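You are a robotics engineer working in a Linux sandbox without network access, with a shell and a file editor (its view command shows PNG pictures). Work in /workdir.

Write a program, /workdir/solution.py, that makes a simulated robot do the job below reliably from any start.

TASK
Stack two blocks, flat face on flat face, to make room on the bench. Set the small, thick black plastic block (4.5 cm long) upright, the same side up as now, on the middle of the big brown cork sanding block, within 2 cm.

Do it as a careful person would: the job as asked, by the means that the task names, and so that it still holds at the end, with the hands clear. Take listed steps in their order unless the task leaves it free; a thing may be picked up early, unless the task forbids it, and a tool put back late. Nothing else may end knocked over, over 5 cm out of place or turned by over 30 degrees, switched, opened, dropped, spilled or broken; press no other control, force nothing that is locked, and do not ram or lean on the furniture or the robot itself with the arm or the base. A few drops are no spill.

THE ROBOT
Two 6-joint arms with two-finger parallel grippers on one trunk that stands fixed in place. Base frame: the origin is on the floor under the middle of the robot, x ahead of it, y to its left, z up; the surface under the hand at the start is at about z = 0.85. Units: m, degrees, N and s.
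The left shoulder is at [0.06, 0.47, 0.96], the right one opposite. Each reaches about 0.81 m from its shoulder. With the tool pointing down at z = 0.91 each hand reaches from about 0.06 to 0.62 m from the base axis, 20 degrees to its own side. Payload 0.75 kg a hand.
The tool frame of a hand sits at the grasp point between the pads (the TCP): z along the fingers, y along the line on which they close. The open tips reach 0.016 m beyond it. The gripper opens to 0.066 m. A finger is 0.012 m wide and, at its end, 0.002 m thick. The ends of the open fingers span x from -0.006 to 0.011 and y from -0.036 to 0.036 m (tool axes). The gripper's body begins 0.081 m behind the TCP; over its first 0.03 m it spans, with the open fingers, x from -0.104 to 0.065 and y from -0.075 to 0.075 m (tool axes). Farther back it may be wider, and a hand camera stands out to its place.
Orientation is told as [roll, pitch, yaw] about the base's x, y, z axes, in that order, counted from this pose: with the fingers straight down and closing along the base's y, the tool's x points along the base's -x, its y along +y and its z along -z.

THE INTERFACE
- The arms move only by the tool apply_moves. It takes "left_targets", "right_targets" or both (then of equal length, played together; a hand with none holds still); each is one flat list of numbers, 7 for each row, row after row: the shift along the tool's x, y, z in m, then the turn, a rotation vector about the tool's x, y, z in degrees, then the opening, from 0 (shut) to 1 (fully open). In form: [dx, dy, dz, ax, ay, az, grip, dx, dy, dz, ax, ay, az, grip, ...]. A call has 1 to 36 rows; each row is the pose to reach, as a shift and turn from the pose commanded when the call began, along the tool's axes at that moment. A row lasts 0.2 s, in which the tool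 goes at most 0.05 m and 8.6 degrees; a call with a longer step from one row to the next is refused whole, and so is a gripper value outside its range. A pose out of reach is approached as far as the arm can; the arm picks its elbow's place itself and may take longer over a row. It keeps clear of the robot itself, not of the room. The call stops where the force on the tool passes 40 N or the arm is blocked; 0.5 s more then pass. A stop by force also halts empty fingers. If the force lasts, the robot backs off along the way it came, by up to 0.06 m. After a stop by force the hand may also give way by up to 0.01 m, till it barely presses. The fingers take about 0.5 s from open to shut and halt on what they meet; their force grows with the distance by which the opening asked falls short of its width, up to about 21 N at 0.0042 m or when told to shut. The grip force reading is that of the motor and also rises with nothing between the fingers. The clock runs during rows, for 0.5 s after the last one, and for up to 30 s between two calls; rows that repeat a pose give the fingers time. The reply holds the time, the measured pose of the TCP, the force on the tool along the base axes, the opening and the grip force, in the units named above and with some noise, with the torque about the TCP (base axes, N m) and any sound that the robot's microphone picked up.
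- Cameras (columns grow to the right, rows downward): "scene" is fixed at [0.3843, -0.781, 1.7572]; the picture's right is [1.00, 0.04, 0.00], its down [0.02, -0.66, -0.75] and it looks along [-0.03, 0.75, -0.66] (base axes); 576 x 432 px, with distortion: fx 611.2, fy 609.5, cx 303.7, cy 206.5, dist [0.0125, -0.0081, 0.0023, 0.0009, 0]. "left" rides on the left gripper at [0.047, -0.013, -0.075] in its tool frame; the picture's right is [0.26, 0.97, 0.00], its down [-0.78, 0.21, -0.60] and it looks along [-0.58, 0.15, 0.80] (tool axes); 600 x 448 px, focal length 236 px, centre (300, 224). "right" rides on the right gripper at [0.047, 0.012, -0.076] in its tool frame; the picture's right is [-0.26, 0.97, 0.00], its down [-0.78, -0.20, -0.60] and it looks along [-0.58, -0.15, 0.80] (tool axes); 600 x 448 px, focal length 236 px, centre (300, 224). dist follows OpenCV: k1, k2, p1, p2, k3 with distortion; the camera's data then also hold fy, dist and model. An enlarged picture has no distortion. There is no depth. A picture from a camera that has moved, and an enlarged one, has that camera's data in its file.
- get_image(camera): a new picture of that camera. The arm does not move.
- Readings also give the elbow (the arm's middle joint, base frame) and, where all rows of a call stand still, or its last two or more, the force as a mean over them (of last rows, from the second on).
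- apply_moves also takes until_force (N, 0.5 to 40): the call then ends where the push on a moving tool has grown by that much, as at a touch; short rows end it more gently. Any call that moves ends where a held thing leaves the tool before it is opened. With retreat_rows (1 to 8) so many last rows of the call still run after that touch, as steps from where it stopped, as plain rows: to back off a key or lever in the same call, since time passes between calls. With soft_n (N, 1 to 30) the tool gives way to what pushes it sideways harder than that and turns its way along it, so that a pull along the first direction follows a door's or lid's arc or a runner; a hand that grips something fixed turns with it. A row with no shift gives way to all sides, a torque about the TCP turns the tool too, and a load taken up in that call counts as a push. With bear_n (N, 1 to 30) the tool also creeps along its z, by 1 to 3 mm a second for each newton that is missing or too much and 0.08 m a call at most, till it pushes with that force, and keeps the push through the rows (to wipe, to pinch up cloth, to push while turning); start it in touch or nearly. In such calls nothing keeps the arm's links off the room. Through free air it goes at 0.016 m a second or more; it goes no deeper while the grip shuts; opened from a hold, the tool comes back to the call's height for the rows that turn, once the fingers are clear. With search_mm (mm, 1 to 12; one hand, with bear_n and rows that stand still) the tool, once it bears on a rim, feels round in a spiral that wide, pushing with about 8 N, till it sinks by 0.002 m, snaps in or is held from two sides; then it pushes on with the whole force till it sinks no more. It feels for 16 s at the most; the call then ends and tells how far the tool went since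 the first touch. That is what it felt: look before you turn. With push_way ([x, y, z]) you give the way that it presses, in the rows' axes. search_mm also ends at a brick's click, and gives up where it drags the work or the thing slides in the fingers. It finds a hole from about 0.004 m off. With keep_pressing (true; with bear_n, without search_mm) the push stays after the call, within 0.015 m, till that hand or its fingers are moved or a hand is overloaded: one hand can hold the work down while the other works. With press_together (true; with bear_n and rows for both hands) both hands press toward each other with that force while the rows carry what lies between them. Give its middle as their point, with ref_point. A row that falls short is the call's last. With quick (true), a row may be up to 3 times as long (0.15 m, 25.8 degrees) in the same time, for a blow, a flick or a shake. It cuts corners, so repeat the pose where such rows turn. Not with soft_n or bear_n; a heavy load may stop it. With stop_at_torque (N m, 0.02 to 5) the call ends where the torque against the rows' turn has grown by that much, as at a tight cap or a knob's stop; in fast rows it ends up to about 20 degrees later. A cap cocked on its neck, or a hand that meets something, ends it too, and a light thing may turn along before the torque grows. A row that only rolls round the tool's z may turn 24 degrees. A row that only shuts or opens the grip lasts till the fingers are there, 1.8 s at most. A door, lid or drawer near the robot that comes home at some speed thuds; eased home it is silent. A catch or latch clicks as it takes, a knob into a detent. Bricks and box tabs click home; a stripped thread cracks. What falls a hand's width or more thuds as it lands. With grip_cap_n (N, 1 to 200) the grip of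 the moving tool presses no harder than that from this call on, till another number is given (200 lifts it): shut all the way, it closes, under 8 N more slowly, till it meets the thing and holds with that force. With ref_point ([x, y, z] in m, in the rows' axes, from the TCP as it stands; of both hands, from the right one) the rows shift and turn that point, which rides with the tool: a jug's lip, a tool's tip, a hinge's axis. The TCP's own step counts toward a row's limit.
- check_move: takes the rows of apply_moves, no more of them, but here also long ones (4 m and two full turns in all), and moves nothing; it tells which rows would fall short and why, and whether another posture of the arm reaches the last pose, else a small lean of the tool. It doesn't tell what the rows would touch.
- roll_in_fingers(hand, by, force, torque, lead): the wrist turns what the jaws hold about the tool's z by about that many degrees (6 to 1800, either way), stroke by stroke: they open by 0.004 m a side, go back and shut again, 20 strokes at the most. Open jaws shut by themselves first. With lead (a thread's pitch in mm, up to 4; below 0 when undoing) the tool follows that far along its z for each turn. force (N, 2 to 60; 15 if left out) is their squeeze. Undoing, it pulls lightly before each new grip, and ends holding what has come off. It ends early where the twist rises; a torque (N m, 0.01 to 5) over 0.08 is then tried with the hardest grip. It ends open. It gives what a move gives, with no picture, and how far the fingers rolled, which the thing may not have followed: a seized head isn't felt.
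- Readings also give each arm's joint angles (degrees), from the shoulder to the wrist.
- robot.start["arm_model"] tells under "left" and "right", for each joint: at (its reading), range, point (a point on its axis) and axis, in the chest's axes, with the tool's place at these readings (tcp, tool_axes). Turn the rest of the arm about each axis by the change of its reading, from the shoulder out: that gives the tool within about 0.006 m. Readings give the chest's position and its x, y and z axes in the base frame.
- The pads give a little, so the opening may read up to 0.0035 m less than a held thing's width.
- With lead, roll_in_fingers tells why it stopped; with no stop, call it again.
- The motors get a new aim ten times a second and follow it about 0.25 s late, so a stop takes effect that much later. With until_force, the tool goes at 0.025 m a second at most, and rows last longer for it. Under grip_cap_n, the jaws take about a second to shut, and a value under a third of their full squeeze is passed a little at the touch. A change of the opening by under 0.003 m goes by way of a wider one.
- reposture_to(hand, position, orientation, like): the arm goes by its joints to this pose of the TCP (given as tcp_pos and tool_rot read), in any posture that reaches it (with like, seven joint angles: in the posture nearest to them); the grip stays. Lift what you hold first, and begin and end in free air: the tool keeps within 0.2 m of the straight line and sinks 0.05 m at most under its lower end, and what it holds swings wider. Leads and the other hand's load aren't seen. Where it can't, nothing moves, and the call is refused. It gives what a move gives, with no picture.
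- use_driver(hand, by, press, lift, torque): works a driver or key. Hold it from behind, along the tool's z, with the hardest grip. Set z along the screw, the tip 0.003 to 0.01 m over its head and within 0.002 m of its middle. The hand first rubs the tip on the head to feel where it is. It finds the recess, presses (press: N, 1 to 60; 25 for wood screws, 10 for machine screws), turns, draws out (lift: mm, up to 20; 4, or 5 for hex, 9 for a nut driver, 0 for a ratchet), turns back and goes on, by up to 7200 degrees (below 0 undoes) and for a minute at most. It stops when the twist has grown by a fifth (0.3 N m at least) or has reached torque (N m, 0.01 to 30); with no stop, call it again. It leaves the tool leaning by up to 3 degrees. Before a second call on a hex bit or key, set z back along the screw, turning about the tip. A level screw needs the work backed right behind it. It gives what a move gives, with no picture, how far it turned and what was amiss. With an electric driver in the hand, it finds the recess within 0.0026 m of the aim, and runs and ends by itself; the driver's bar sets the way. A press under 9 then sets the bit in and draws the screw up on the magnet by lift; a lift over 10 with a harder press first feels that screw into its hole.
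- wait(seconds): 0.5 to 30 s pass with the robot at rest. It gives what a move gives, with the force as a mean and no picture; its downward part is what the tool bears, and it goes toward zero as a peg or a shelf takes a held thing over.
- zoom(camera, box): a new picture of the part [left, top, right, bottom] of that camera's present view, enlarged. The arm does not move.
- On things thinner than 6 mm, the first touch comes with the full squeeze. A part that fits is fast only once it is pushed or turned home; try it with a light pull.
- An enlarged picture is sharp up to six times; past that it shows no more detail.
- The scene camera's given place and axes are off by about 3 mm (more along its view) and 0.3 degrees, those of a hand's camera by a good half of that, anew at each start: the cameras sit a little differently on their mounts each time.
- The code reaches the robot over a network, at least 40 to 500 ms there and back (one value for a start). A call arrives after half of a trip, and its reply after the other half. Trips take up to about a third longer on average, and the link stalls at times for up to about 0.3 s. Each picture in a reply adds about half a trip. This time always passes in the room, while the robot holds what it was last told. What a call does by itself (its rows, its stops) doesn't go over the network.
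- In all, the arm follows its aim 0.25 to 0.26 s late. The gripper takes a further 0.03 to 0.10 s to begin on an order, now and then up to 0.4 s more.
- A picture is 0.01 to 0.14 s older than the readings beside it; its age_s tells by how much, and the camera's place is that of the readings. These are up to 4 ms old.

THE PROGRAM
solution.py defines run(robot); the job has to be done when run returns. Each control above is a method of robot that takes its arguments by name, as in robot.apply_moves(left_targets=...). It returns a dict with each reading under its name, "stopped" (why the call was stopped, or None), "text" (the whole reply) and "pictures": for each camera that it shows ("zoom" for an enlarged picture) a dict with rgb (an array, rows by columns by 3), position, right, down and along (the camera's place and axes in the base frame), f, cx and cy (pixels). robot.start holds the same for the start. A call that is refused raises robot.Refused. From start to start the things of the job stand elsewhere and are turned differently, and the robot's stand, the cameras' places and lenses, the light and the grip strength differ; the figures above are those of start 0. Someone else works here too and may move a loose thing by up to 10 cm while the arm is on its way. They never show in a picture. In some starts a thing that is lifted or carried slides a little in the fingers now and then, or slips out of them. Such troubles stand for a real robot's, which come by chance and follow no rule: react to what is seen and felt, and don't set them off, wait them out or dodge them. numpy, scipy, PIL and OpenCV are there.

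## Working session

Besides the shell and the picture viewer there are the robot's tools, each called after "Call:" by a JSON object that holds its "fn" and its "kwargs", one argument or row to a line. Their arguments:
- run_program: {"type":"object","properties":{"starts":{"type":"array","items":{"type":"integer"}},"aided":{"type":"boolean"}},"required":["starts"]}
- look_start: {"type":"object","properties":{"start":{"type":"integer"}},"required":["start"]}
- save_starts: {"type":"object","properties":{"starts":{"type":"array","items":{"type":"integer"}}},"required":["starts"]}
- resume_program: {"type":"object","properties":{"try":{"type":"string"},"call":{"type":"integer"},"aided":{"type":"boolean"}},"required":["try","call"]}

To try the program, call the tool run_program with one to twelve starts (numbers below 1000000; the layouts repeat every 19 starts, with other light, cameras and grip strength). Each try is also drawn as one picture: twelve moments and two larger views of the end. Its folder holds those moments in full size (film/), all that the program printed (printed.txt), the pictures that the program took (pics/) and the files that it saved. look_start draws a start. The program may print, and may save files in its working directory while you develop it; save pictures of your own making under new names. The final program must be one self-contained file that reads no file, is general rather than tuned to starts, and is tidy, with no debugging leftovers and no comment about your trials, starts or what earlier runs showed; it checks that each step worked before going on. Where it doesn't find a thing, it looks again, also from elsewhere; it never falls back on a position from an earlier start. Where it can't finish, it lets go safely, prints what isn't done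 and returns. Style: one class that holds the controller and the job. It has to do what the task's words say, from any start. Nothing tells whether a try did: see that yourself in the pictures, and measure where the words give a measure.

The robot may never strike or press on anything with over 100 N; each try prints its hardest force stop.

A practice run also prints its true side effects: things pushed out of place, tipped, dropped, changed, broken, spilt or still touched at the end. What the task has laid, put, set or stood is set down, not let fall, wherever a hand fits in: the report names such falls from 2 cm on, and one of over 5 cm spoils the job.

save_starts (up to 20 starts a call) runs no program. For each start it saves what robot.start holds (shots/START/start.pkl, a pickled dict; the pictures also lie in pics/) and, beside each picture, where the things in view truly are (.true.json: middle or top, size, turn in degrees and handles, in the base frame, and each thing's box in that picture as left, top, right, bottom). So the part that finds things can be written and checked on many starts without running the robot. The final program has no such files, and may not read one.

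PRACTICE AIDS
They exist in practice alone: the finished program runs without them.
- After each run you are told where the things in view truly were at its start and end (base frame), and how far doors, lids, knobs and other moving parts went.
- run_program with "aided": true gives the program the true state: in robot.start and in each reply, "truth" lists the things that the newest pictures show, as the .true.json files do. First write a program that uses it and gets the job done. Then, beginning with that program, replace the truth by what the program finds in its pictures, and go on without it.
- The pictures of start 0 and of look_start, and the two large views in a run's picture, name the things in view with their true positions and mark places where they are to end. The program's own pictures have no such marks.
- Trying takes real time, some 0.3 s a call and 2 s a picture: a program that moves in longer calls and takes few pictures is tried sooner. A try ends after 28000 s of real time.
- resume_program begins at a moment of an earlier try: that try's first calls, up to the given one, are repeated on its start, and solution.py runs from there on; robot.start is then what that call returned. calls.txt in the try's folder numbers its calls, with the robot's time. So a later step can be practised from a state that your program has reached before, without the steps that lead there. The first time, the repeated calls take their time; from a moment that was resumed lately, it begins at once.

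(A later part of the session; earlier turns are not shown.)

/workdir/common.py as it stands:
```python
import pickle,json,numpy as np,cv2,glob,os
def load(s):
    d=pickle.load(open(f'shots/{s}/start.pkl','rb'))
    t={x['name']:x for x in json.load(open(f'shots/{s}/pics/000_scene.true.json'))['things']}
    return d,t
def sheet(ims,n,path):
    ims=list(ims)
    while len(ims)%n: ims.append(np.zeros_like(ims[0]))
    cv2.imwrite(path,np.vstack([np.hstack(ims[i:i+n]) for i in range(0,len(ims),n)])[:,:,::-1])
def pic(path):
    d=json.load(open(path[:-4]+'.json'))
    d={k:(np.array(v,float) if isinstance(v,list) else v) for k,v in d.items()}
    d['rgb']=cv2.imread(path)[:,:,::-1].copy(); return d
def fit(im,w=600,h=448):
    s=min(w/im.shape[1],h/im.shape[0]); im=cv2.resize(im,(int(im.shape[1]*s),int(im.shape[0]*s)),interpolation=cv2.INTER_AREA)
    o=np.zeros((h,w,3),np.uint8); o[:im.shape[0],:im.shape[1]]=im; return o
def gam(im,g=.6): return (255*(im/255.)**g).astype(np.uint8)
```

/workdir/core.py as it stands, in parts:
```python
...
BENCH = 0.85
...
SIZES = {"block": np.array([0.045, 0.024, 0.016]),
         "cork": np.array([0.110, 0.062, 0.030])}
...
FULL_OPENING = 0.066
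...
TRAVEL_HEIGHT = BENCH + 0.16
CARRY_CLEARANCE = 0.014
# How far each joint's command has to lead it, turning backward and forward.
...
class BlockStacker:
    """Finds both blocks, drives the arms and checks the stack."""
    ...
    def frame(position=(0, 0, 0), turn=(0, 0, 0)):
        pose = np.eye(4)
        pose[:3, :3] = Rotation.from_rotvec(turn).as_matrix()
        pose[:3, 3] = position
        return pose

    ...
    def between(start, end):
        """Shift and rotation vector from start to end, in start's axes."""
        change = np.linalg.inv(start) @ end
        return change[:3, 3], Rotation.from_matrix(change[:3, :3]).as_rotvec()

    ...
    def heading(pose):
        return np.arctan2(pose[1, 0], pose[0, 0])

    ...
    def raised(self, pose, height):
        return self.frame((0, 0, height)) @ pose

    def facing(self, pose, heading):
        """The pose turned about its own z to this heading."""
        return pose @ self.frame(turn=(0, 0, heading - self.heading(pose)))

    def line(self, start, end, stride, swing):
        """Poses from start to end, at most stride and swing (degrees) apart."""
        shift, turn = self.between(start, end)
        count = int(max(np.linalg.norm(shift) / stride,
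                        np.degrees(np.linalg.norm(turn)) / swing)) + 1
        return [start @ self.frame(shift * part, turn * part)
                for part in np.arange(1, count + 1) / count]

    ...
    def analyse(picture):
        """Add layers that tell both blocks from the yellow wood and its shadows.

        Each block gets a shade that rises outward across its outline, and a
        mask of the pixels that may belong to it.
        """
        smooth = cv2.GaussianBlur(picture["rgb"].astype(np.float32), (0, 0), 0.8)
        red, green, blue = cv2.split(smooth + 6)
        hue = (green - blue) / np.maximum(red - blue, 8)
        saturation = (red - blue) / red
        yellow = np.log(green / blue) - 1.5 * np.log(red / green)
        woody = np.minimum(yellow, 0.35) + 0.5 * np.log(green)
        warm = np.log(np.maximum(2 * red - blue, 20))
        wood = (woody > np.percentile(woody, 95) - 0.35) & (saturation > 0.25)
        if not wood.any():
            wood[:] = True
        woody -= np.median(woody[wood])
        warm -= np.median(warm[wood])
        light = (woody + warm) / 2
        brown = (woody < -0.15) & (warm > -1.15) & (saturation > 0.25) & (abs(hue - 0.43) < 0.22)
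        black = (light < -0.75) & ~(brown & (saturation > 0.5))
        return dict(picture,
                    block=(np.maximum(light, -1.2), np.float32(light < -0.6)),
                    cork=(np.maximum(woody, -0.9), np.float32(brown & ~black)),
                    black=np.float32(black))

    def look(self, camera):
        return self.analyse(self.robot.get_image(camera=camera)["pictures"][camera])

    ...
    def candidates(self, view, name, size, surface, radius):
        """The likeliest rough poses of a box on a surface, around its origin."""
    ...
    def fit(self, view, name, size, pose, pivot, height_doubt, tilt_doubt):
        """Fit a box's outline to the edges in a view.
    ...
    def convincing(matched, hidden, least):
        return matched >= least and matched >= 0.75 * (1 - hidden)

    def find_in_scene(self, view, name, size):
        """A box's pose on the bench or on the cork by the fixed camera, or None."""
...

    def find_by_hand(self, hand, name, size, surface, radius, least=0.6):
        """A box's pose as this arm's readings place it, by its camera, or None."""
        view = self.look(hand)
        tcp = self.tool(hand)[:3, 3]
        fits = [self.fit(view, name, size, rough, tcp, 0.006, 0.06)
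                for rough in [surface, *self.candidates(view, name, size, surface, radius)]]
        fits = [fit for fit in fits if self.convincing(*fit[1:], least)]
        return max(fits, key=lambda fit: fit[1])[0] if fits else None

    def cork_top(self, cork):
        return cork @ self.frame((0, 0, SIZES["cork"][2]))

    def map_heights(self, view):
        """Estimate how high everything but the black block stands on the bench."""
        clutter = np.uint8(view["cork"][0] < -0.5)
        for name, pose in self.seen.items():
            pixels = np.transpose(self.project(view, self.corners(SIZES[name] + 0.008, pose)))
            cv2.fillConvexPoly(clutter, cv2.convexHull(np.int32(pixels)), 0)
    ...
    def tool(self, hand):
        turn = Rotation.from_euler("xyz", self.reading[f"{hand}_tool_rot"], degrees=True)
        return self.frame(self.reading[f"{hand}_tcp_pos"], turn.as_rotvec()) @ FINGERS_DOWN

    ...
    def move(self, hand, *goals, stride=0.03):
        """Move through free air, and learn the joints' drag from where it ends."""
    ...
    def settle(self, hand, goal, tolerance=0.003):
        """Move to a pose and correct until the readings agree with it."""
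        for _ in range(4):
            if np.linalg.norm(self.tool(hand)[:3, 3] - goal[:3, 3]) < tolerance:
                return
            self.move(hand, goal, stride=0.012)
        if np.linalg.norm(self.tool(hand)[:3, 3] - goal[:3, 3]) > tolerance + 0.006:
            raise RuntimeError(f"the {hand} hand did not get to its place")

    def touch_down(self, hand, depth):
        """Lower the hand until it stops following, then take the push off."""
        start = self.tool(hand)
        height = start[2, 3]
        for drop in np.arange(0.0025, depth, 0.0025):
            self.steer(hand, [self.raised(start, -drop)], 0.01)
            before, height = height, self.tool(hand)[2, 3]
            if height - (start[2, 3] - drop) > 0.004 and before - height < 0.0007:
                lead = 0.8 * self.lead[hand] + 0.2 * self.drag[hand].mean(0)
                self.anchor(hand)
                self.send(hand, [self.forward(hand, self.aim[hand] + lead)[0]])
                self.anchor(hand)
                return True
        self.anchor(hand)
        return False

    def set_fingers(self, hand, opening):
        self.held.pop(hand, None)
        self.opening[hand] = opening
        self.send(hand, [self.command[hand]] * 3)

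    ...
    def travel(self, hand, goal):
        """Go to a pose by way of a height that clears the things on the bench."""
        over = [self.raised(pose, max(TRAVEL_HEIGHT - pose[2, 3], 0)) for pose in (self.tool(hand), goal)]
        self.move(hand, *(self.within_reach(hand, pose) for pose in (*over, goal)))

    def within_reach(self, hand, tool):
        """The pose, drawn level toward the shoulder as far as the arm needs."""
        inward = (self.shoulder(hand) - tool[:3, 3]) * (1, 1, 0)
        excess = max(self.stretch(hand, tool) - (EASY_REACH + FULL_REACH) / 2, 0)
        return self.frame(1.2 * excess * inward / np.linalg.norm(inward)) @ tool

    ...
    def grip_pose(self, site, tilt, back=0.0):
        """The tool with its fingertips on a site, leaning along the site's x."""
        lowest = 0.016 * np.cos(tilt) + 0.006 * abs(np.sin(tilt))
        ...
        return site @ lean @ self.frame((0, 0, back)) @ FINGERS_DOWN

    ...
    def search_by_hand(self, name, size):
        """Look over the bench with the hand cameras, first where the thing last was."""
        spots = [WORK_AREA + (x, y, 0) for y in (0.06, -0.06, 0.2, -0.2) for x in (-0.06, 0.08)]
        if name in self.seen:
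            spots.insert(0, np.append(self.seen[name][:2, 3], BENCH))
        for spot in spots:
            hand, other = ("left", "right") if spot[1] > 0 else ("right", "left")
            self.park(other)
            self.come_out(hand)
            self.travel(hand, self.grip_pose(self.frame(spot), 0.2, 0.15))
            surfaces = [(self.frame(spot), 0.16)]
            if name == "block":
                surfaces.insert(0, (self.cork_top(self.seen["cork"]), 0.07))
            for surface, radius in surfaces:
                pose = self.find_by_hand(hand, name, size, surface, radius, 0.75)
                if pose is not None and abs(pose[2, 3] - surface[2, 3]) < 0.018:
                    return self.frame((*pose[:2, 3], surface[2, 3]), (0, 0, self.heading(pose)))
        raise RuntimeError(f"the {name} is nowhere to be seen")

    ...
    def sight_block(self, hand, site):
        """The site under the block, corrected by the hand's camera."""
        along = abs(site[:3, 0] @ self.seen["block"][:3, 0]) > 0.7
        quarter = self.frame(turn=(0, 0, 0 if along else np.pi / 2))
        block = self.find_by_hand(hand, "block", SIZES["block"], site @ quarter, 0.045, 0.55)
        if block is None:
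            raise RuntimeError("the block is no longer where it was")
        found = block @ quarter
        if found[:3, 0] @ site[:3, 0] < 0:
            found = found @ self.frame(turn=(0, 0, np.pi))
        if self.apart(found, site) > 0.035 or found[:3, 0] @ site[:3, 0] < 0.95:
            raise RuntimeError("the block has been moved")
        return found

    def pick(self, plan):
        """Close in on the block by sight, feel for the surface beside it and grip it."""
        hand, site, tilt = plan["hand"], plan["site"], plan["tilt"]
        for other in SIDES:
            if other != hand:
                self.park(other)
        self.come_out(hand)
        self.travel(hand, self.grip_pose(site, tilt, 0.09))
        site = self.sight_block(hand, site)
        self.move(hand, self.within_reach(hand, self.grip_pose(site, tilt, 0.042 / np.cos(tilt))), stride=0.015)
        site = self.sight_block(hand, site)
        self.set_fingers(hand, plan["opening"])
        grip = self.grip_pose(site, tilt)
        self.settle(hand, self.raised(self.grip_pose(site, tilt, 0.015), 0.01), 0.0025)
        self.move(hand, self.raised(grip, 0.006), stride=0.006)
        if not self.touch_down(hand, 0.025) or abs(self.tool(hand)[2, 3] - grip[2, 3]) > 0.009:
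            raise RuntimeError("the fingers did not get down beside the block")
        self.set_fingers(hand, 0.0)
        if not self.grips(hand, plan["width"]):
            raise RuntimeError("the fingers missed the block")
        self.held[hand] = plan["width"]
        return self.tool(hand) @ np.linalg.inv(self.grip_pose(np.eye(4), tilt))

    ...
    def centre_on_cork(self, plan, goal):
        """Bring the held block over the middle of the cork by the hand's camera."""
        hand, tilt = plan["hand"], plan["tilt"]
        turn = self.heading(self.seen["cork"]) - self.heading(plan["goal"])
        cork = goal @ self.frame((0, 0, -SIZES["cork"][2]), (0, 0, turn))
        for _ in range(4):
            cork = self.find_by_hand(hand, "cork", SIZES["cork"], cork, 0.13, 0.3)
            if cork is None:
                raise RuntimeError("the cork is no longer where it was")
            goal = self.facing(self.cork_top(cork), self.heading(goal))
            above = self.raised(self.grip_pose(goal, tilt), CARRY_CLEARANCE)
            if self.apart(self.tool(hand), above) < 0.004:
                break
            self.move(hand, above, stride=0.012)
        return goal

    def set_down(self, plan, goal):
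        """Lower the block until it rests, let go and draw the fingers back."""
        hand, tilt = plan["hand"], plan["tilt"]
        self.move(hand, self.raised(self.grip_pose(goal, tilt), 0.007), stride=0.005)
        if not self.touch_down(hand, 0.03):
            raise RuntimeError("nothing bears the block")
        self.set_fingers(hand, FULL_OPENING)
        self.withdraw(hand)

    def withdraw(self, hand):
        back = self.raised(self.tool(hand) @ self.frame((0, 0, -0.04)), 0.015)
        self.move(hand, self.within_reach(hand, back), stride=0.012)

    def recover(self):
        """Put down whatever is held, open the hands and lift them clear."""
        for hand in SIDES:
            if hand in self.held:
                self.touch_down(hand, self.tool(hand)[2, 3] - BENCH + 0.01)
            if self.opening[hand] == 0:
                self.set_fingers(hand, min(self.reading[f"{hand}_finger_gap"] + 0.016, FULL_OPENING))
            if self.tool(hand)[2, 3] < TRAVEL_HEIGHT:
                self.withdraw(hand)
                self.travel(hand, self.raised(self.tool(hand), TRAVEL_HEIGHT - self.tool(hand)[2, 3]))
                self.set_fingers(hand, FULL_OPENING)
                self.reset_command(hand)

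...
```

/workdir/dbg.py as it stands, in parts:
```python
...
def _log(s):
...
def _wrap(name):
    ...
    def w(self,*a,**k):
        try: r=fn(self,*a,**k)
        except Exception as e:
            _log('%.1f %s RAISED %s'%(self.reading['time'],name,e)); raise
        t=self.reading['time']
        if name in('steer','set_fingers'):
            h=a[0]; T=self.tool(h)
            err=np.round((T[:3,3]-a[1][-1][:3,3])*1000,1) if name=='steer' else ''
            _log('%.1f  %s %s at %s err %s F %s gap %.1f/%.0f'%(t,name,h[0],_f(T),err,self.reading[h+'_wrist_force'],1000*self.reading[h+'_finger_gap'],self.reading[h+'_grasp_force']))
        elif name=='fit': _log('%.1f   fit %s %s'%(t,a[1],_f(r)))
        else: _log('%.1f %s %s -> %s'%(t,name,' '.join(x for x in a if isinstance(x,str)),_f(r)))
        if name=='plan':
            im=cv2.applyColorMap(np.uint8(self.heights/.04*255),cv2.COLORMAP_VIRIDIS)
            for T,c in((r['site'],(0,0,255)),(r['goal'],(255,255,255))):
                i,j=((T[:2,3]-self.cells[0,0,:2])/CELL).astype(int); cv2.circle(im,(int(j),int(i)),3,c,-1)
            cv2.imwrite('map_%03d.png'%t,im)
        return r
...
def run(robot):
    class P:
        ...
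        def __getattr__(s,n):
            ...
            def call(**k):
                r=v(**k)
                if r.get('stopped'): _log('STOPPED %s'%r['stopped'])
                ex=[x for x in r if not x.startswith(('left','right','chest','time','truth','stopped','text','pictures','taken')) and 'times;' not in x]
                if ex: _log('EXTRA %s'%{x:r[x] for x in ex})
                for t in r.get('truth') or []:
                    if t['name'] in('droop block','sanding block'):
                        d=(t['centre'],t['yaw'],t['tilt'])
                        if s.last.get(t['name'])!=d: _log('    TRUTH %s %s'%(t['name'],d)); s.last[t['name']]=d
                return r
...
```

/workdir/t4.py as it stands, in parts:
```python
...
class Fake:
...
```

View /workdir/view/a.png

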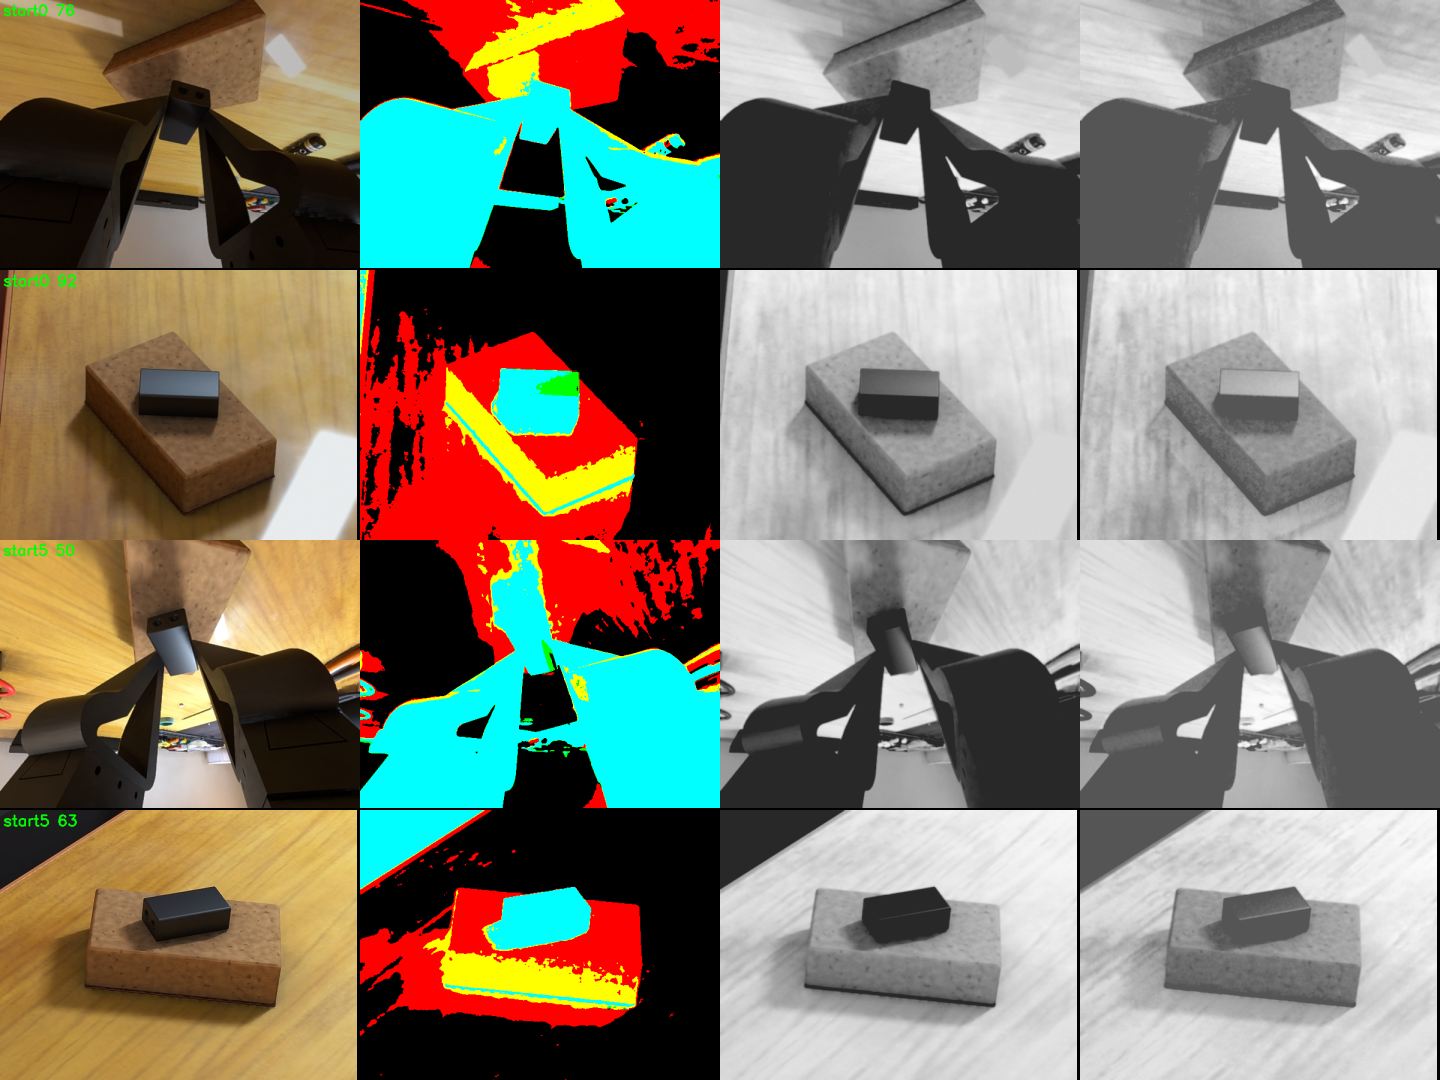

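```bash
cd /workdir; python - <<'E'
s=open('core.py').read()
def rep(a,b,n=1):
    global s
    assert s.count(a)>=1,a
    s=s.replace(a,b)
def sect(a,b,new):
    global s
    i=s.index(a); j=s.index(b,i); s=s[:i]+new+s[j:]
rep('warm = np.log(np.maximum(2 * red - blue, 20))','warm = np.maximum(2.2 * red - 1.2 * blue, 1)')
sect('        warm -= np.median(warm[wood])','    def look(self','''        warm /= np.median(warm[wood])
        brown = ((woody < -0.15) & (abs(hue - 0.43) < 0.22) & (saturation > 0.25)
                 & (warm > np.where(saturation > 0.48, 0.3, 0.42)))
        return dict(picture,
                    block=(np.log(np.clip(warm, 0.2, 1) + 0.2), np.float32(warm < 0.52)),
                    cork=(np.maximum(woody, -0.9), np.float32(brown)),
                    black=np.float32((warm < 0.42) & ~brown))

''')
sect('    def find_by_hand(','    def cork_top(','''    def find_by_hand(self, hand, view, name, size, guess, radius, least, tilt_doubt=0.06):
        """A box's pose near a guess, as this arm's readings place it, or None."""
        tcp = self.tool(hand)[:3, 3]
        fits = [self.fit(view, name, size, rough, tcp, 0.006, tilt_doubt)
                for rough in [guess, *self.candidates(view, name, size, guess, radius)]]
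        fits = [fit for fit in fits if self.convincing(*fit[1:], least)]
        return max(fits, key=lambda fit: fit[1])[0] if fits else None

''')
sect('            surfaces = [(self.frame(spot), 0.16)]','        raise RuntimeError(f"the {name} is nowhere','''            view = self.look(hand)
            if name == "block":
                cork = self.find_by_hand(hand, view, "cork", SIZES["cork"], self.seen["cork"], 0.05, 0.5)
                if cork is not None:
                    pose = self.find_by_hand(hand, view, name, size, self.cork_top(cork), 0.06, 0.7, 0.02)
                    if pose is not None and self.between(cork, pose)[0][2] > SIZES["cork"][2] / 2:
                        return self.levelled(self.seen["cork"] @ np.linalg.inv(cork) @ pose, SIZES["cork"][2])
            pose = self.find_by_hand(hand, view, name, size, self.frame(spot), 0.16, 0.7)
            if pose is not None:
                spot = np.append(pose[:2, 3], BENCH)
                self.travel(hand, self.grip_pose(self.frame(spot), 0.2, 0.1))
                pose = self.find_by_hand(hand, self.look(hand), name, size, pose, 0.05, 0.6)
            if pose is not None:
                return self.levelled(pose, 0.0)
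''')
rep('''    def line(self, start''','''    def levelled(self, pose, height):
        """The pose set level at a height above the bench."""
        return self.frame((*pose[:2, 3], BENCH + height), (0, 0, self.heading(pose)))

    def line(self, start''')
rep('self.find_by_hand(hand, "block", SIZES["block"], site @ quarter','self.find_by_hand(hand, self.look(hand), "block", SIZES["block"], site @ quarter')
rep('self.find_by_hand(hand, "cork", SIZES["cork"], cork, 0.13, 0.3)','self.find_by_hand(hand, self.look(hand), "cork", SIZES["cork"], guess, 0.13, 0.3, 0.015)')
rep('''        cork = goal @ self.frame((0, 0, -SIZES["cork"][2]), (0, 0, turn))
        for _ in range(4):
''','''        for _ in range(4):
            guess = goal @ self.frame((0, 0, -SIZES["cork"][2]), (0, 0, turn))
''')
rep('''            goal = self.facing(self.cork_top(cork), self.heading(goal))
''','''            goal = self.frame(self.cork_top(cork)[:3, 3] - goal[:3, 3]) @ goal
''')
rep('''        self.set_fingers(hand, FULL_OPENING)
        self.withdraw(hand)

    def withdraw(self, hand):
        back = self.raised(self.tool(hand) @ self.frame((0, 0, -0.04)), 0.015)
        self.move(hand, self.within_reach(hand, back), stride=0.012)
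''','''        self.withdraw(hand)

    def withdraw(self, hand):
        """Let go just enough not to drag what the fingertips touch, rise, and open."""
        if self.opening[hand] == 0:
            self.set_fingers(hand, min(self.reading[f"{hand}_finger_gap"] + 0.009, FULL_OPENING))
        back = self.raised(self.tool(hand) @ self.frame((0, 0, -0.03)), 0.03)
        self.move(hand, self.within_reach(hand, back), stride=0.01)
        self.opening[hand] = FULL_OPENING
''')
rep('lead = 0.8 * self.lead[hand] + 0.2 * self.drag[hand].mean(0)','lead = (self.lead[hand] + self.drag[hand].mean(0)) / 2')
rep('''            if self.opening[hand] == 0:
                self.set_fingers(hand, min(self.reading[f"{hand}_finger_gap"] + 0.016, FULL_OPENING))
''','')
rep('''                self.set_fingers(hand, FULL_OPENING)
                self.reset_command''','''                self.reset_command''')
rep('self.move(hand, self.raised(grip, 0.006), stride=0.006)','self.move(hand, self.raised(grip, 0.009), stride=0.006)')
rep('abs(self.tool(hand)[2, 3] - grip[2, 3]) > 0.009','abs(self.tool(hand)[2, 3] - grip[2, 3]) > 0.011')
rep('CARRY_CLEARANCE = 0.014','CARRY_CLEARANCE = 0.013')
open('core.py','w').write(s)

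d=open('dbg.py').read()
d=d.replace("        if name=='plan':","""        if name in('find_by_hand','find_in_scene','fit'):
            strip=lambda x:('view',x['n']) if isinstance(x,dict) else x
            with open('finds.pkl','ab') as f: _pk.dump(dict(name=name,a=[strip(x) for x in a],k=k,r=r,truth=dict(_TR),seen=dict(self.seen),reading={k:v for k,v in self.reading.items() if k not in('pictures','truth','text')}),f)
        if name=='plan':""").replace("_LOG=[]","import pickle as _pk\n_TR={}; _N=[0]").replace("        last={}","        last=_TR").replace("                if r.get('stopped')","                for p in (r.get('pictures') or {}).values(): p['n']=_N[0]; _log('   pic %d %s'%(_N[0],k.get('camera'))); _N[0]+=1\n                if r.get('stopped')")
open('dbg.py','w').write(d)
E
cat core.py dbg.py > solution.py; python - <<'E'
from t4 import *
for run,s,sc,zs in (('004_start0',0,90,[92]),('004_start5',5,62,[67])):
    d,t=load(s); B=BlockStacker(Fake(d)); v=B.analyse(pic(f'runs/{run}/pics/{sc:03d}_scene.png'))
    B.seen['cork']=B.find_in_scene(v,'cork',SIZES['cork'])
    r=B.candidates(v,'block',SIZES['block'],B.cork_top(B.seen['cork']),.06)[0]
    p,m,h=B.fit(B.analyse(pic(f'runs/{run}/pics/{zs[0]:03d}_zoom.png')),'block',SIZES['block'],r,r[:3,3],1e-4,1e-3); print(r[:3,3]*1000,p[:3,3]*1000,m,h,B.seen['cork'][:3,3]*1000)
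E
```

```text
[404.5 176.2 880. ] [405.5 177.7 880. ] 1.0000000000000002 0.0 [404.9 161.9 850. ]
[384.2  58.1 880. ] [384.3  60.  880. ] 0.8955835335587191 0.08353317315302475 [384.5  59.4 850. ]
```

Call:
{"fn": "run_program", "kwargs": {
  "starts": [0,1,2,3,4,6,7,8],
  "aided": true
}}

```text
start 0: the program ran to its end; ended at 119 s after 77 calls; force stops 0; side effects: none; picture: runs/005_start0/film.png
truly, at the start (base frame, m): droop block middle [0.52, -0.051, 0.858], turned -90.0 degrees; sanding block middle [0.407, 0.163, 0.865], turned -57.0 degrees; pliers handle middle [0.339, 0.392, 0.858], turned to 0.0 degrees (shut 0.0, open 32.0); truer switch middle [0.644, -0.646, 0.89], slid to 0.0 (shut 0.0, open 0.012); truing lever middle [0.675, -0.697, 1.005], turned to -0.0 degrees (shut 0.0, open 28.0); pliers middle [0.346, 0.423, 0.857], turned -153.0 degrees; yellow-ringed spare front wheel middle [0.61, -0.55, 0.867], turned -90.0 degrees; hex driver middle [0.539, 0.367, 0.859], turned 1.0 degrees; truer arbor middle [0.683, -0.72, 0.92], turned to -0.0 degrees (shut 0.0, open 360.0); pack C connector middle [0.606, -0.011, 0.879], turned to -0.0 degrees (shut 0.0, open 40.0); battery pack middle [0.606, 0.003, 0.869], turned -90.0 degrees; tyre truer middle [0.7, -0.72, 0.91], turned -90.0 degrees; right body post middle [0.386, 0.505, 0.909], turned to -0.0 degrees (shut -90.0, open 90.0); radio transmitter middle [0.66, -0.418, 0.966], turned -90.0 degrees; transmitter power switch middle [0.657, -0.383, 1.042], slid to 0.0 (shut 0.0, open 0.008); charging lead plug middle [0.615, -0.123, 0.853], turned 0.0 degrees
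truly, at the end (base frame, m): droop block middle [0.409, 0.159, 0.888], turned -92.0 degrees; sanding block middle [0.408, 0.162, 0.865], turned -57.0 degrees; pliers middle [0.346, 0.423, 0.857], turned -153.0 degrees; pliers handle middle [0.339, 0.392, 0.858], turned to 0.0 degrees (shut 0.0, open 32.0); front wheel middle [0.328, 0.553, 0.896], turned -86.0 degrees; right front battery strap middle [0.349, 0.64, 0.895], turned -90.0 degrees; hex driver middle [0.539, 0.367, 0.859], turned 1.0 degrees; pack A connector middle [0.343, 0.684, 0.907], turned to -0.0 degrees (shut 0.0, open 40.0); battery pack middle [0.338, 0.698, 0.9], turned -87.0 degrees; front wheel middle [0.531, 0.565, 0.896], turned 94.0 degrees; car stand middle [0.422, 0.668, 0.863], turned -90.0 degrees; model car middle [0.434, 0.669, 0.936], turned -90.0 degrees; right rear battery strap middle [0.343, 0.733, 0.896], turned -90.0 degrees; left front battery strap middle [0.512, 0.655, 0.895], turned -90.0 degrees; pinion gear middle [0.373, 0.768, 0.91], turned to -0.0 degrees (shut 0.0, open 360.0)
truly, parts that move: pliers handle turns from 0 (shut) to 32 (open) degrees: 0 at the start, 0 to 0 on the way, 0 at the end; truer switch slides from 0 (shut) to 12 (open) mm: 0 at the start, 0 to 0 on the way, 0 at the end; truing lever turns from 0 (shut) to 28 (open) degrees: -0 at the start, -0 to -0 on the way, -0 at the end; truer arbor turns from 0 (shut) to 360 (open) degrees: -0 at the start, -0 to -0 on the way, -0 at the end; pack C connector turns from 0 (shut) to 40 (open) degrees: -0 at the start, -0 to -0 on the way, -0 at the end; right body post turns from -90 (shut) to 90 (open) degrees: -0 at the start, -0 to -0 on the way, -0 at the end; transmitter power switch slides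 from 0 (shut) to 8 (open) mm: 0 at the start, 0 to 0 on the way, 0 at the end; pack A connector turns from 0 (shut) to 40 (open) degrees: -0 at the start, -0 to -0 on the way, -0 at the end
Done: the block lies 2 mm from the cork's middle.

start 1: the program ran to its end; ended at 146 s after 107 calls; force stops 1, the hardest at 40 N; side effects: none; picture: runs/005_start1/film.png
truly, at the start (base frame, m): droop block middle [0.439, -0.037, 0.858], turned -90.0 degrees; sanding block middle [0.454, 0.053, 0.865], turned 58.0 degrees; pliers handle middle [0.289, 0.292, 0.858], turned to 0.0 degrees (shut 0.0, open 32.0); hex driver middle [0.489, 0.267, 0.859], turned 1.0 degrees; pliers middle [0.296, 0.323, 0.857], turned -153.0 degrees; nylon spacer middle [0.523, 0.214, 0.852], turned -86.0 degrees; pack C connector middle [0.556, -0.111, 0.879], turned to -0.0 degrees (shut 0.0, open 40.0); battery pack middle [0.556, -0.097, 0.869], turned -90.0 degrees; body clip middle [0.331, 0.404, 0.914], turned -65.0 degrees; right body post middle [0.335, 0.405, 0.909], turned to -0.0 degrees (shut -90.0, open 90.0); charging lead plug middle [0.565, -0.223, 0.853], turned 0.0 degrees; hook and loop roll middle [0.618, 0.254, 0.856], turned -86.0 degrees; front wheel middle [0.278, 0.453, 0.896], turned -86.0 degrees; pack D connector middle [0.656, -0.111, 0.879], turned to -0.0 degrees (shut 0.0, open 40.0); battery pack middle [0.656, -0.097, 0.869], turned -90.0 degrees; black charging lead middle [0.626, -0.308, 0.854]
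truly, at the end (base frame, m): droop block middle [0.456, 0.054, 0.888], turned -87.0 degrees; sanding block middle [0.454, 0.053, 0.865], turned 58.0 degrees; pliers middle [0.296, 0.323, 0.857], turned -153.0 degrees; pliers handle middle [0.289, 0.292, 0.858], turned to 0.0 degrees (shut 0.0, open 32.0); model car middle [0.384, 0.569, 0.936], turned -90.0 degrees; hex driver middle [0.489, 0.267, 0.859], turned 1.0 degrees; steering wheel middle [0.565, -0.544, 1.002], turned to 0.0 degrees (shut 0.0, open 35.0); transmitter power switch middle [0.607, -0.483, 1.042], slid to 0.0 (shut 0.0, open 0.008); steering trim knob middle [0.607, -0.532, 1.043], turned to -0.0 degrees (shut -90.0, open 90.0); nylon spacer middle [0.523, 0.214, 0.852], turned -86.0 degrees; throttle trigger middle [0.61, -0.491, 0.951], turned to -0.0 degrees (shut 0.0, open 24.0); radio transmitter middle [0.61, -0.518, 0.966], turned -90.0 degrees; charging lead plug middle [0.565, -0.223, 0.853], turned 0.0 degrees
truly, parts that move: pliers handle turns from 0 (shut) to 32 (open) degrees: 0 at the start, 0 to 0 on the way, 0 at the end; pack C connector turns from 0 (shut) to 40 (open) degrees: -0 at the start, -0 to -0 on the way, -0 at the end; right body post turns from -90 (shut) to 90 (open) degrees: -0 at the start, -0 to -0 on the way, -0 at the end; pack D connector turns from 0 (shut) to 40 (open) degrees: -0 at the start, -0 to -0 on the way, -0 at the end; charger start key slides from 0 (shut) to 2 (open) mm: -0 at the start, -0 to -0 on the way, -0 at the end; steering wheel turns from 0 (shut) to 35 (open) degrees: 0 at the start, 0 to 0 on the way, 0 at the end; charger mode switch slides from 0 (shut) to 14 (open) mm: 0 at the start, 0 to 0 on the way, 0 at the end;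 transmitter power switch slides from 0 (shut) to 8 (open) mm: 0 at the start, 0 to 0 on the way, 0 at the end
Starting over: the left arm stopped: stopped in row 2 (left hand): the force on the tool passed its limit at 40 N (the readings are from after the stop); the commanded pose is now the measured one.
Starting over: the block is no longer where it was.
Done: the block lies 1 mm from the cork's middle.

start 2: the program ran to its end; ended at 104 s after 78 calls; force stops 0; side effects: none; picture: runs/005_start2/film.png
truly, at the start (base frame, m): droop block middle [0.518, -0.146, 0.858], turned -90.0 degrees; sanding block middle [0.43, 0.114, 0.865], turned 166.0 degrees; pliers handle middle [0.339, 0.342, 0.858], turned to 0.0 degrees (shut 0.0, open 32.0); pliers middle [0.346, 0.373, 0.857], turned -153.0 degrees; hex driver middle [0.539, 0.317, 0.859], turned 1.0 degrees; charging lead plug middle [0.615, -0.173, 0.853], turned 0.0 degrees; pack C connector middle [0.606, -0.061, 0.879], turned to -0.0 degrees (shut 0.0, open 40.0); battery pack middle [0.606, -0.047, 0.869], turned -90.0 degrees; nylon spacer middle [0.573, 0.264, 0.852], turned -86.0 degrees; body clip middle [0.381, 0.454, 0.914], turned -65.0 degrees; right body post middle [0.385, 0.455, 0.909], turned to -0.0 degrees (shut -90.0, open 90.0); red charging lead middle [0.673, -0.265, 0.853]; black charging lead middle [0.676, -0.258, 0.854]; left body post middle [0.476, 0.459, 0.909], turned to -0.0 degrees (shut -90.0, open 90.0); throttle trigger middle [0.66, -0.441, 0.951], turned to -0.0 degrees (shut 0.0, open 24.0); pack D connector middle [0.706, -0.061, 0.879], turned to -0.0 degrees (shut 0.0, open 40.0)
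truly, at the end (base frame, m): droop block middle [0.425, 0.11, 0.888], turned -91.0 degrees; sanding block middle [0.43, 0.11, 0.865], turned 166.0 degrees; right body post middle [0.385, 0.455, 0.909], turned to -0.0 degrees (shut -90.0, open 90.0); front wheel middle [0.328, 0.503, 0.896], turned -86.0 degrees; pliers middle [0.346, 0.373, 0.857], turned -153.0 degrees; pliers handle middle [0.339, 0.342, 0.858], turned to 0.0 degrees (shut 0.0, open 32.0); right front battery strap middle [0.349, 0.59, 0.895], turned -90.0 degrees; left body post middle [0.476, 0.459, 0.909], turned to -0.0 degrees (shut -90.0, open 90.0); pack A connector middle [0.343, 0.634, 0.907], turned to -0.0 degrees (shut 0.0, open 40.0); battery pack middle [0.338, 0.648, 0.9], turned -86.0 degrees; hex driver middle [0.539, 0.317, 0.859], turned 1.0 degrees; right rear battery strap middle [0.343, 0.683, 0.896], turned -90.0 degrees; front wheel middle [0.531, 0.516, 0.896], turned 94.0 degrees; model car middle [0.434, 0.619, 0.936], turned -90.0 degrees; car stand middle [0.422, 0.618, 0.863], turned -90.0 degrees; left front battery strap middle [0.512, 0.605, 0.895], turned -90.0 degrees
truly, parts that move: pliers handle turns from 0 (shut) to 32 (open) degrees: 0 at the start, 0 to 0 on the way, 0 at the end; pack C connector turns from 0 (shut) to 40 (open) degrees: -0 at the start, -0 to -0 on the way, -0 at the end; right body post turns from -90 (shut) to 90 (open) degrees: -0 at the start, -0 to -0 on the way, -0 at the end; left body post turns from -90 (shut) to 90 (open) degrees: -0 at the start, -0 to -0 on the way, -0 at the end; throttle trigger turns from 0 (shut) to 24 (open) degrees: -0 at the start, -0 to -0 on the way, -0 at the end; pack D connector turns from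 0 (shut) to 40 (open) degrees: -0 at the start, -0 to -0 on the way, -0 at the end; pack A connector turns from 0 (shut) to 40 (open) degrees: -0 at the start, -0 to -0 on the way, -0 at the end; charger mode switch slides from 0 (shut) to 14 (open) mm: 0 at the start, 0 to 0 on the way, 0 at the end
Done: the block lies 5 mm from the cork's middle.

start 3: the program ran to its end; ended at 119 s after 79 calls; force stops 0; side effects: none; picture: runs/005_start3/film.png
truly, at the start (base frame, m): droop block middle [0.395, -0.075, 0.858], turned -90.0 degrees; sanding block middle [0.447, 0.121, 0.865], turned -144.0 degrees; pliers handle middle [0.389, 0.342, 0.858], turned to 0.0 degrees (shut 0.0, open 32.0); pliers middle [0.396, 0.373, 0.857], turned -153.0 degrees; hex driver middle [0.589, 0.317, 0.859], turned 1.0 degrees; body clip middle [0.431, 0.454, 0.914], turned -65.0 degrees; right body post middle [0.435, 0.455, 0.909], turned to -0.0 degrees (shut -90.0, open 90.0); pack C connector middle [0.656, -0.061, 0.879], turned to -0.0 degrees (shut 0.0, open 40.0); nylon spacer middle [0.623, 0.264, 0.852], turned -86.0 degrees; battery pack middle [0.656, -0.047, 0.869], turned -90.0 degrees; charging lead plug middle [0.665, -0.173, 0.853], turned 0.0 degrees; right front axle middle [0.372, 0.503, 0.896], turned to -0.0 degrees (shut 0.0, open 360.0); front wheel middle [0.378, 0.503, 0.896], turned -86.0 degrees; left body post middle [0.526, 0.459, 0.909], turned to -0.0 degrees (shut -90.0, open 90.0)
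truly, at the end (base frame, m): droop block middle [0.443, 0.123, 0.888], turned -112.0 degrees; sanding block middle [0.448, 0.123, 0.865], turned -144.0 degrees; body clip middle [0.431, 0.454, 0.914], turned -65.0 degrees; front wheel middle [0.378, 0.503, 0.896], turned -86.0 degrees; pliers middle [0.396, 0.373, 0.857], turned -153.0 degrees; right body post middle [0.435, 0.455, 0.909], turned to -0.0 degrees (shut -90.0, open 90.0); pliers handle middle [0.389, 0.342, 0.858], turned to 0.0 degrees (shut 0.0, open 32.0); right front battery strap middle [0.399, 0.59, 0.895], turned -90.0 degrees; right battery plug middle [0.394, 0.61, 0.907], turned 4.0 degrees; left body post middle [0.526, 0.459, 0.909], turned to -0.0 degrees (shut -90.0, open 90.0); pack A connector middle [0.393, 0.634, 0.907], turned to -0.0 degrees (shut 0.0, open 40.0); battery pack middle [0.388, 0.648, 0.9], turned -86.0 degrees; right rear battery strap middle [0.393, 0.683, 0.896], turned -90.0 degrees; hex driver middle [0.589, 0.317, 0.859], turned 1.0 degrees; model car middle [0.484, 0.619, 0.936], turned -90.0 degrees; car stand middle [0.472, 0.618, 0.863], turned -90.0 degrees
truly, parts that move: pliers handle turns from 0 (shut) to 32 (open) degrees: 0 at the start, 0 to 0 on the way, 0 at the end; right body post turns from -90 (shut) to 90 (open) degrees: -0 at the start, -0 to -0 on the way, -0 at the end; pack C connector turns from 0 (shut) to 40 (open) degrees: -0 at the start, -0 to -0 on the way, -0 at the end; right front axle turns from 0 (shut) to 360 (open) degrees: -0 at the start, -0 to -0 on the way, -0 at the end; left body post turns from -90 (shut) to 90 (open) degrees: -0 at the start, -0 to -0 on the way, -0 at the end; pack A connector turns from 0 (shut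) to 40 (open) degrees: -0 at the start, -0 to -0 on the way, -0 at the end; pack D connector turns from 0 (shut) to 40 (open) degrees: -0 at the start, -0 to -0 on the way, -0 at the end; left steering knuckle turns from -14 (shut) to 14 (open) degrees: 0 at the start, 0 to 0 on the way, 0 at the end
Done: the block lies 4 mm from the cork's middle.

start 4: the program ran to its end; ended at 101 s after 73 calls; force stops 0; side effects: none; picture: runs/005_start4/film.png
truly, at the start (base frame, m): droop block middle [0.417, -0.086, 0.858], turned -90.0 degrees; sanding block middle [0.584, 0.174, 0.865], turned -155.0 degrees; pliers handle middle [0.389, 0.342, 0.858], turned to 0.0 degrees (shut 0.0, open 32.0); pliers middle [0.396, 0.373, 0.857], turned -153.0 degrees; hex driver middle [0.589, 0.317, 0.859], turned 1.0 degrees; body clip middle [0.431, 0.454, 0.914], turned -65.0 degrees; right body post middle [0.436, 0.455, 0.909], turned to -0.0 degrees (shut -90.0, open 90.0); nylon spacer middle [0.623, 0.264, 0.852], turned -86.0 degrees; right front axle middle [0.372, 0.503, 0.896], turned to -0.0 degrees (shut 0.0, open 360.0); left body post middle [0.526, 0.459, 0.909], turned to -0.0 degrees (shut -90.0, open 90.0); front wheel middle [0.378, 0.503, 0.896], turned -86.0 degrees; right steering knuckle middle [0.384, 0.503, 0.896], turned to 0.0 degrees (shut -14.0, open 14.0); left steering knuckle middle [0.575, 0.515, 0.896], turned to 0.0 degrees (shut -14.0, open 14.0); front wheel middle [0.581, 0.515, 0.896], turned 94.0 degrees; right front battery strap middle [0.399, 0.59, 0.895], turned -90.0 degrees; hook and loop roll middle [0.718, 0.304, 0.856], turned -86.0 degrees
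truly, at the end (base frame, m): droop block middle [0.586, 0.174, 0.888], turned -88.0 degrees; sanding block middle [0.584, 0.174, 0.865], turned -155.0 degrees; body clip middle [0.431, 0.454, 0.914], turned -65.0 degrees; front wheel middle [0.378, 0.503, 0.896], turned -86.0 degrees; right steering knuckle middle [0.384, 0.503, 0.896], turned to 0.0 degrees (shut -14.0, open 14.0); pliers middle [0.396, 0.373, 0.857], turned -153.0 degrees; right body post middle [0.436, 0.455, 0.909], turned to -0.0 degrees (shut -90.0, open 90.0); pliers handle middle [0.389, 0.342, 0.858], turned to 0.0 degrees (shut 0.0, open 32.0); right front battery strap middle [0.399, 0.59, 0.895], turned -90.0 degrees; right battery plug middle [0.394, 0.61, 0.907], turned 3.0 degrees; left body post middle [0.526, 0.459, 0.909], turned to -0.0 degrees (shut -90.0, open 90.0); pack A connector middle [0.393, 0.634, 0.907], turned to -0.0 degrees (shut 0.0, open 40.0); battery pack middle [0.388, 0.648, 0.9], turned -87.0 degrees; hex driver middle [0.589, 0.317, 0.859], turned 1.0 degrees; right rear battery strap middle [0.393, 0.683, 0.896], turned -90.0 degrees; model car middle [0.484, 0.619, 0.936], turned -90.0 degrees
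truly, parts that move: pliers handle turns from 0 (shut) to 32 (open) degrees: 0 at the start, 0 to 0 on the way, 0 at the end; right body post turns from -90 (shut) to 90 (open) degrees: -0 at the start, -0 to -0 on the way, -0 at the end; right front axle turns from 0 (shut) to 360 (open) degrees: -0 at the start, -0 to -0 on the way, -0 at the end; left body post turns from -90 (shut) to 90 (open) degrees: -0 at the start, -0 to -0 on the way, -0 at the end; right steering knuckle turns from -14 (shut) to 14 (open) degrees: 0 at the start, 0 to 0 on the way, 0 at the end; left steering knuckle turns from -14 (shut) to 14 (open) degrees: 0 at the start, 0 to 0 on the way, 0 at the end; pack A connector turns from 0 (shut) to 40 (open) degrees: -0 at the start, -0 to -0 on the way, -0 at the end; pack C connector turns from 0 (shut) to 40 (open) degrees: -0 at the start, -0 to -0 on the way, -0 at the end
Done: the block lies 2 mm from the cork's middle.

start 6: the program ran to its end; ended at 65 s after 46 calls; force stops 0; side effects: none; picture: runs/005_start6/film.png
truly, at the start (base frame, m): droop block middle [0.292, -0.063, 0.858], turned -90.0 degrees; sanding block middle [0.423, 0.131, 0.865], turned -8.0 degrees; hex driver middle [0.489, 0.317, 0.859], turned 1.0 degrees; nylon spacer middle [0.523, 0.264, 0.852], turned -86.0 degrees; pliers handle middle [0.289, 0.342, 0.858], turned to 0.0 degrees (shut 0.0, open 32.0); pliers middle [0.296, 0.373, 0.857], turned -153.0 degrees; pack C connector middle [0.556, -0.061, 0.879], turned to -0.0 degrees (shut 0.0, open 40.0); battery pack middle [0.556, -0.047, 0.869], turned -90.0 degrees; body clip middle [0.331, 0.454, 0.914], turned -65.0 degrees; right body post middle [0.335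, 0.455, 0.909], turned to -0.0 degrees (shut -90.0, open 90.0); left body post middle [0.426, 0.459, 0.909], turned to -0.0 degrees (shut -90.0, open 90.0); charging lead plug middle [0.565, -0.173, 0.853], turned 0.0 degrees; body clip middle [0.424, 0.463, 0.914], turned -144.0 degrees; hook and loop roll middle [0.618, 0.304, 0.856], turned -86.0 degrees; front wheel middle [0.278, 0.503, 0.896], turned -86.0 degrees; pack D connector middle [0.656, -0.061, 0.879], turned to -0.0 degrees (shut 0.0, open 40.0)
truly, at the end (base frame, m): droop block middle [0.423, 0.133, 0.888], turned -89.0 degrees; sanding block middle [0.419, 0.13, 0.865], turned -8.0 degrees; right body post middle [0.335, 0.455, 0.909], turned to -0.0 degrees (shut -90.0, open 90.0); front wheel middle [0.278, 0.503, 0.896], turned -86.0 degrees; pliers middle [0.296, 0.373, 0.857], turned -153.0 degrees; pliers handle middle [0.289, 0.342, 0.858], turned to 0.0 degrees (shut 0.0, open 32.0); left body post middle [0.426, 0.459, 0.909], turned to -0.0 degrees (shut -90.0, open 90.0); red battery lead middle [0.294, 0.579, 0.908]; right front battery strap middle [0.299, 0.59, 0.895], turned -90.0 degrees; steering wheel middle [0.566, -0.494, 1.002], turned to 0.0 degrees (shut 0.0, open 35.0); hex driver middle [0.489, 0.317, 0.859], turned 1.0 degrees; pack A connector middle [0.293, 0.634, 0.907], turned to -0.0 degrees (shut 0.0, open 40.0); left steering knuckle middle [0.475, 0.515, 0.896], turned to 0.0 degrees (shut -14.0, open 14.0); battery pack middle [0.288, 0.648, 0.9], turned -86.0 degrees; front wheel middle [0.481, 0.516, 0.896], turned 94.0 degrees; steering trim knob middle [0.607, -0.482, 1.043], turned to -0.0 degrees (shut -90.0, open 90.0)
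truly, parts that move: pliers handle turns from 0 (shut) to 32 (open) degrees: 0 at the start, 0 to 0 on the way, 0 at the end; pack C connector turns from 0 (shut) to 40 (open) degrees: -0 at the start, -0 to -0 on the way, -0 at the end; right body post turns from -90 (shut) to 90 (open) degrees: -0 at the start, -0 to -0 on the way, -0 at the end; left body post turns from -90 (shut) to 90 (open) degrees: -0 at the start, -0 to -0 on the way, -0 at the end; pack D connector turns from 0 (shut) to 40 (open) degrees: -0 at the start, -0 to -0 on the way, -0 at the end; pack A connector turns from 0 (shut) to 40 (open) degrees: -0 at the start, -0 to -0 on the way, -0 at the end; left steering knuckle turns from -14 (shut) to 14 (open) degrees: 0 at the start, 0 to 0 on the way, 0 at the end; steering wheel turns from 0 (shut) to 35 (open) degrees: 0 at the start, 0 to 0 on the way, 0 at the end
Done: the block lies 5 mm from the cork's middle.

start 7: the program ran to its end; ended at 65 s after 38 calls; force stops 0; side effects: none; picture: runs/005_start7/film.png
truly, at the start (base frame, m): droop block middle [0.419, -0.036, 0.858], turned -90.0 degrees; sanding block middle [0.348, 0.095, 0.865], turned 174.0 degrees; pliers handle middle [0.289, 0.292, 0.858], turned to 0.0 degrees (shut 0.0, open 32.0); pliers middle [0.296, 0.323, 0.857], turned -153.0 degrees; hex driver middle [0.489, 0.267, 0.859], turned 1.0 degrees; right body post middle [0.335, 0.405, 0.909], turned to -0.0 degrees (shut -90.0, open 90.0); pack C connector middle [0.556, -0.111, 0.879], turned to -0.0 degrees (shut 0.0, open 40.0); battery pack middle [0.556, -0.097, 0.869], turned -90.0 degrees; front wheel middle [0.278, 0.453, 0.896], turned -86.0 degrees; charging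 lead plug middle [0.565, -0.223, 0.853], turned 0.0 degrees; hook and loop roll middle [0.618, 0.254, 0.856], turned -86.0 degrees; front wheel middle [0.481, 0.466, 0.896], turned 94.0 degrees; red battery lead middle [0.294, 0.529, 0.908]; pack D connector middle [0.656, -0.111, 0.879], turned to -0.0 degrees (shut 0.0, open 40.0); battery pack middle [0.656, -0.097, 0.869], turned -90.0 degrees
truly, at the end (base frame, m): droop block middle [0.347, 0.093, 0.888], turned -40.0 degrees; sanding block middle [0.348, 0.095, 0.865], turned 174.0 degrees; right body post middle [0.335, 0.405, 0.909], turned to -0.0 degrees (shut -90.0, open 90.0); front wheel middle [0.278, 0.453, 0.896], turned -86.0 degrees; red battery lead middle [0.294, 0.529, 0.908]; right front battery strap middle [0.299, 0.54, 0.895], turned -90.0 degrees; right battery plug middle [0.294, 0.56, 0.907], turned 4.0 degrees; pliers middle [0.296, 0.323, 0.857], turned -153.0 degrees; pliers handle middle [0.289, 0.292, 0.858], turned to 0.0 degrees (shut 0.0, open 32.0); pack A connector middle [0.293, 0.584, 0.907], turned to -0.0 degrees (shut 0.0, open 40.0); battery pack middle [0.288, 0.598, 0.9], turned -86.0 degrees; model car middle [0.384, 0.569, 0.936], turned -90.0 degrees; right rear battery strap middle [0.293, 0.633, 0.896], turned -90.0 degrees; front wheel middle [0.481, 0.466, 0.896], turned 94.0 degrees; car stand middle [0.372, 0.568, 0.863], turned -90.0 degrees; hex driver middle [0.489, 0.267, 0.859], turned 1.0 degrees
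truly, parts that move: pliers handle turns from 0 (shut) to 32 (open) degrees: 0 at the start, 0 to 0 on the way, 0 at the end; right body post turns from -90 (shut) to 90 (open) degrees: -0 at the start, -0 to -0 on the way, -0 at the end; pack C connector turns from 0 (shut) to 40 (open) degrees: -0 at the start, -0 to -0 on the way, -0 at the end; pack D connector turns from 0 (shut) to 40 (open) degrees: -0 at the start, -0 to -0 on the way, -0 at the end; pack A connector turns from 0 (shut) to 40 (open) degrees: -0 at the start, -0 to -0 on the way, -0 at the end
Done: the block lies 3 mm from the cork's middle.

start 8: the program ran to its end; ended at 139 s after 78 calls; force stops 0; side effects: none; picture: runs/005_start8/film.png
truly, at the start (base frame, m): droop block middle [0.344, -0.091, 0.858], turned -90.0 degrees; sanding block middle [0.531, 0.132, 0.865], turned 9.0 degrees; pliers handle middle [0.339, 0.342, 0.858], turned to 0.0 degrees (shut 0.0, open 32.0); pliers middle [0.346, 0.373, 0.857], turned -153.0 degrees; hex driver middle [0.539, 0.317, 0.859], turned 1.0 degrees; body clip middle [0.381, 0.454, 0.914], turned -65.0 degrees; right body post middle [0.385, 0.455, 0.909], turned to -0.0 degrees (shut -90.0, open 90.0); pack C connector middle [0.606, -0.061, 0.879], turned to -0.0 degrees (shut 0.0, open 40.0); battery pack middle [0.606, -0.047, 0.869], turned -90.0 degrees; charging lead plug middle [0.615, -0.173, 0.853], turned 0.0 degrees; hook and loop roll middle [0.668, 0.304, 0.856], turned -86.0 degrees; pack D connector middle [0.706, -0.061, 0.879], turned to -0.0 degrees (shut 0.0, open 40.0)
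truly, at the end (base frame, m): droop block middle [0.527, 0.133, 0.888], turned -118.0 degrees; sanding block middle [0.531, 0.132, 0.865], turned 9.0 degrees; steering wheel middle [0.616, -0.494, 1.002], turned to 0.0 degrees (shut 0.0, open 35.0); transmitter power switch middle [0.657, -0.433, 1.042], slid to 0.0 (shut 0.0, open 0.008); steering trim knob middle [0.657, -0.482, 1.043], turned to -0.0 degrees (shut -90.0, open 90.0); throttle trigger middle [0.66, -0.441, 0.951], turned to -0.0 degrees (shut 0.0, open 24.0); radio transmitter middle [0.66, -0.468, 0.966], turned -90.0 degrees
truly, parts that move: pliers handle turns from 0 (shut) to 32 (open) degrees: 0 at the start, 0 to 0 on the way, 0 at the end; right body post turns from -90 (shut) to 90 (open) degrees: -0 at the start, -0 to -0 on the way, -0 at the end; pack C connector turns from 0 (shut) to 40 (open) degrees: -0 at the start, -0 to -0 on the way, -0 at the end; pack D connector turns from 0 (shut) to 40 (open) degrees: -0 at the start, -0 to -0 on the way, -0 at the end; steering wheel turns from 0 (shut) to 35 (open) degrees: 0 at the start, 0 to 0 on the way, 0 at the end; transmitter power switch slides from 0 (shut) to 8 (open) mm: 0 at the start, 0 to 0 on the way, 0 at the end; steering trim knob turns from -90 (shut) to 90 (open) degrees: -0 at the start, -0 to -0 on the way, -0 at the end; throttle trigger turns from 0 (shut) to 24 (open) degrees: -0 at the start, -0 to -0 on the way, -0 at the end
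Done: the block lies 5 mm from the cork's middle.
```

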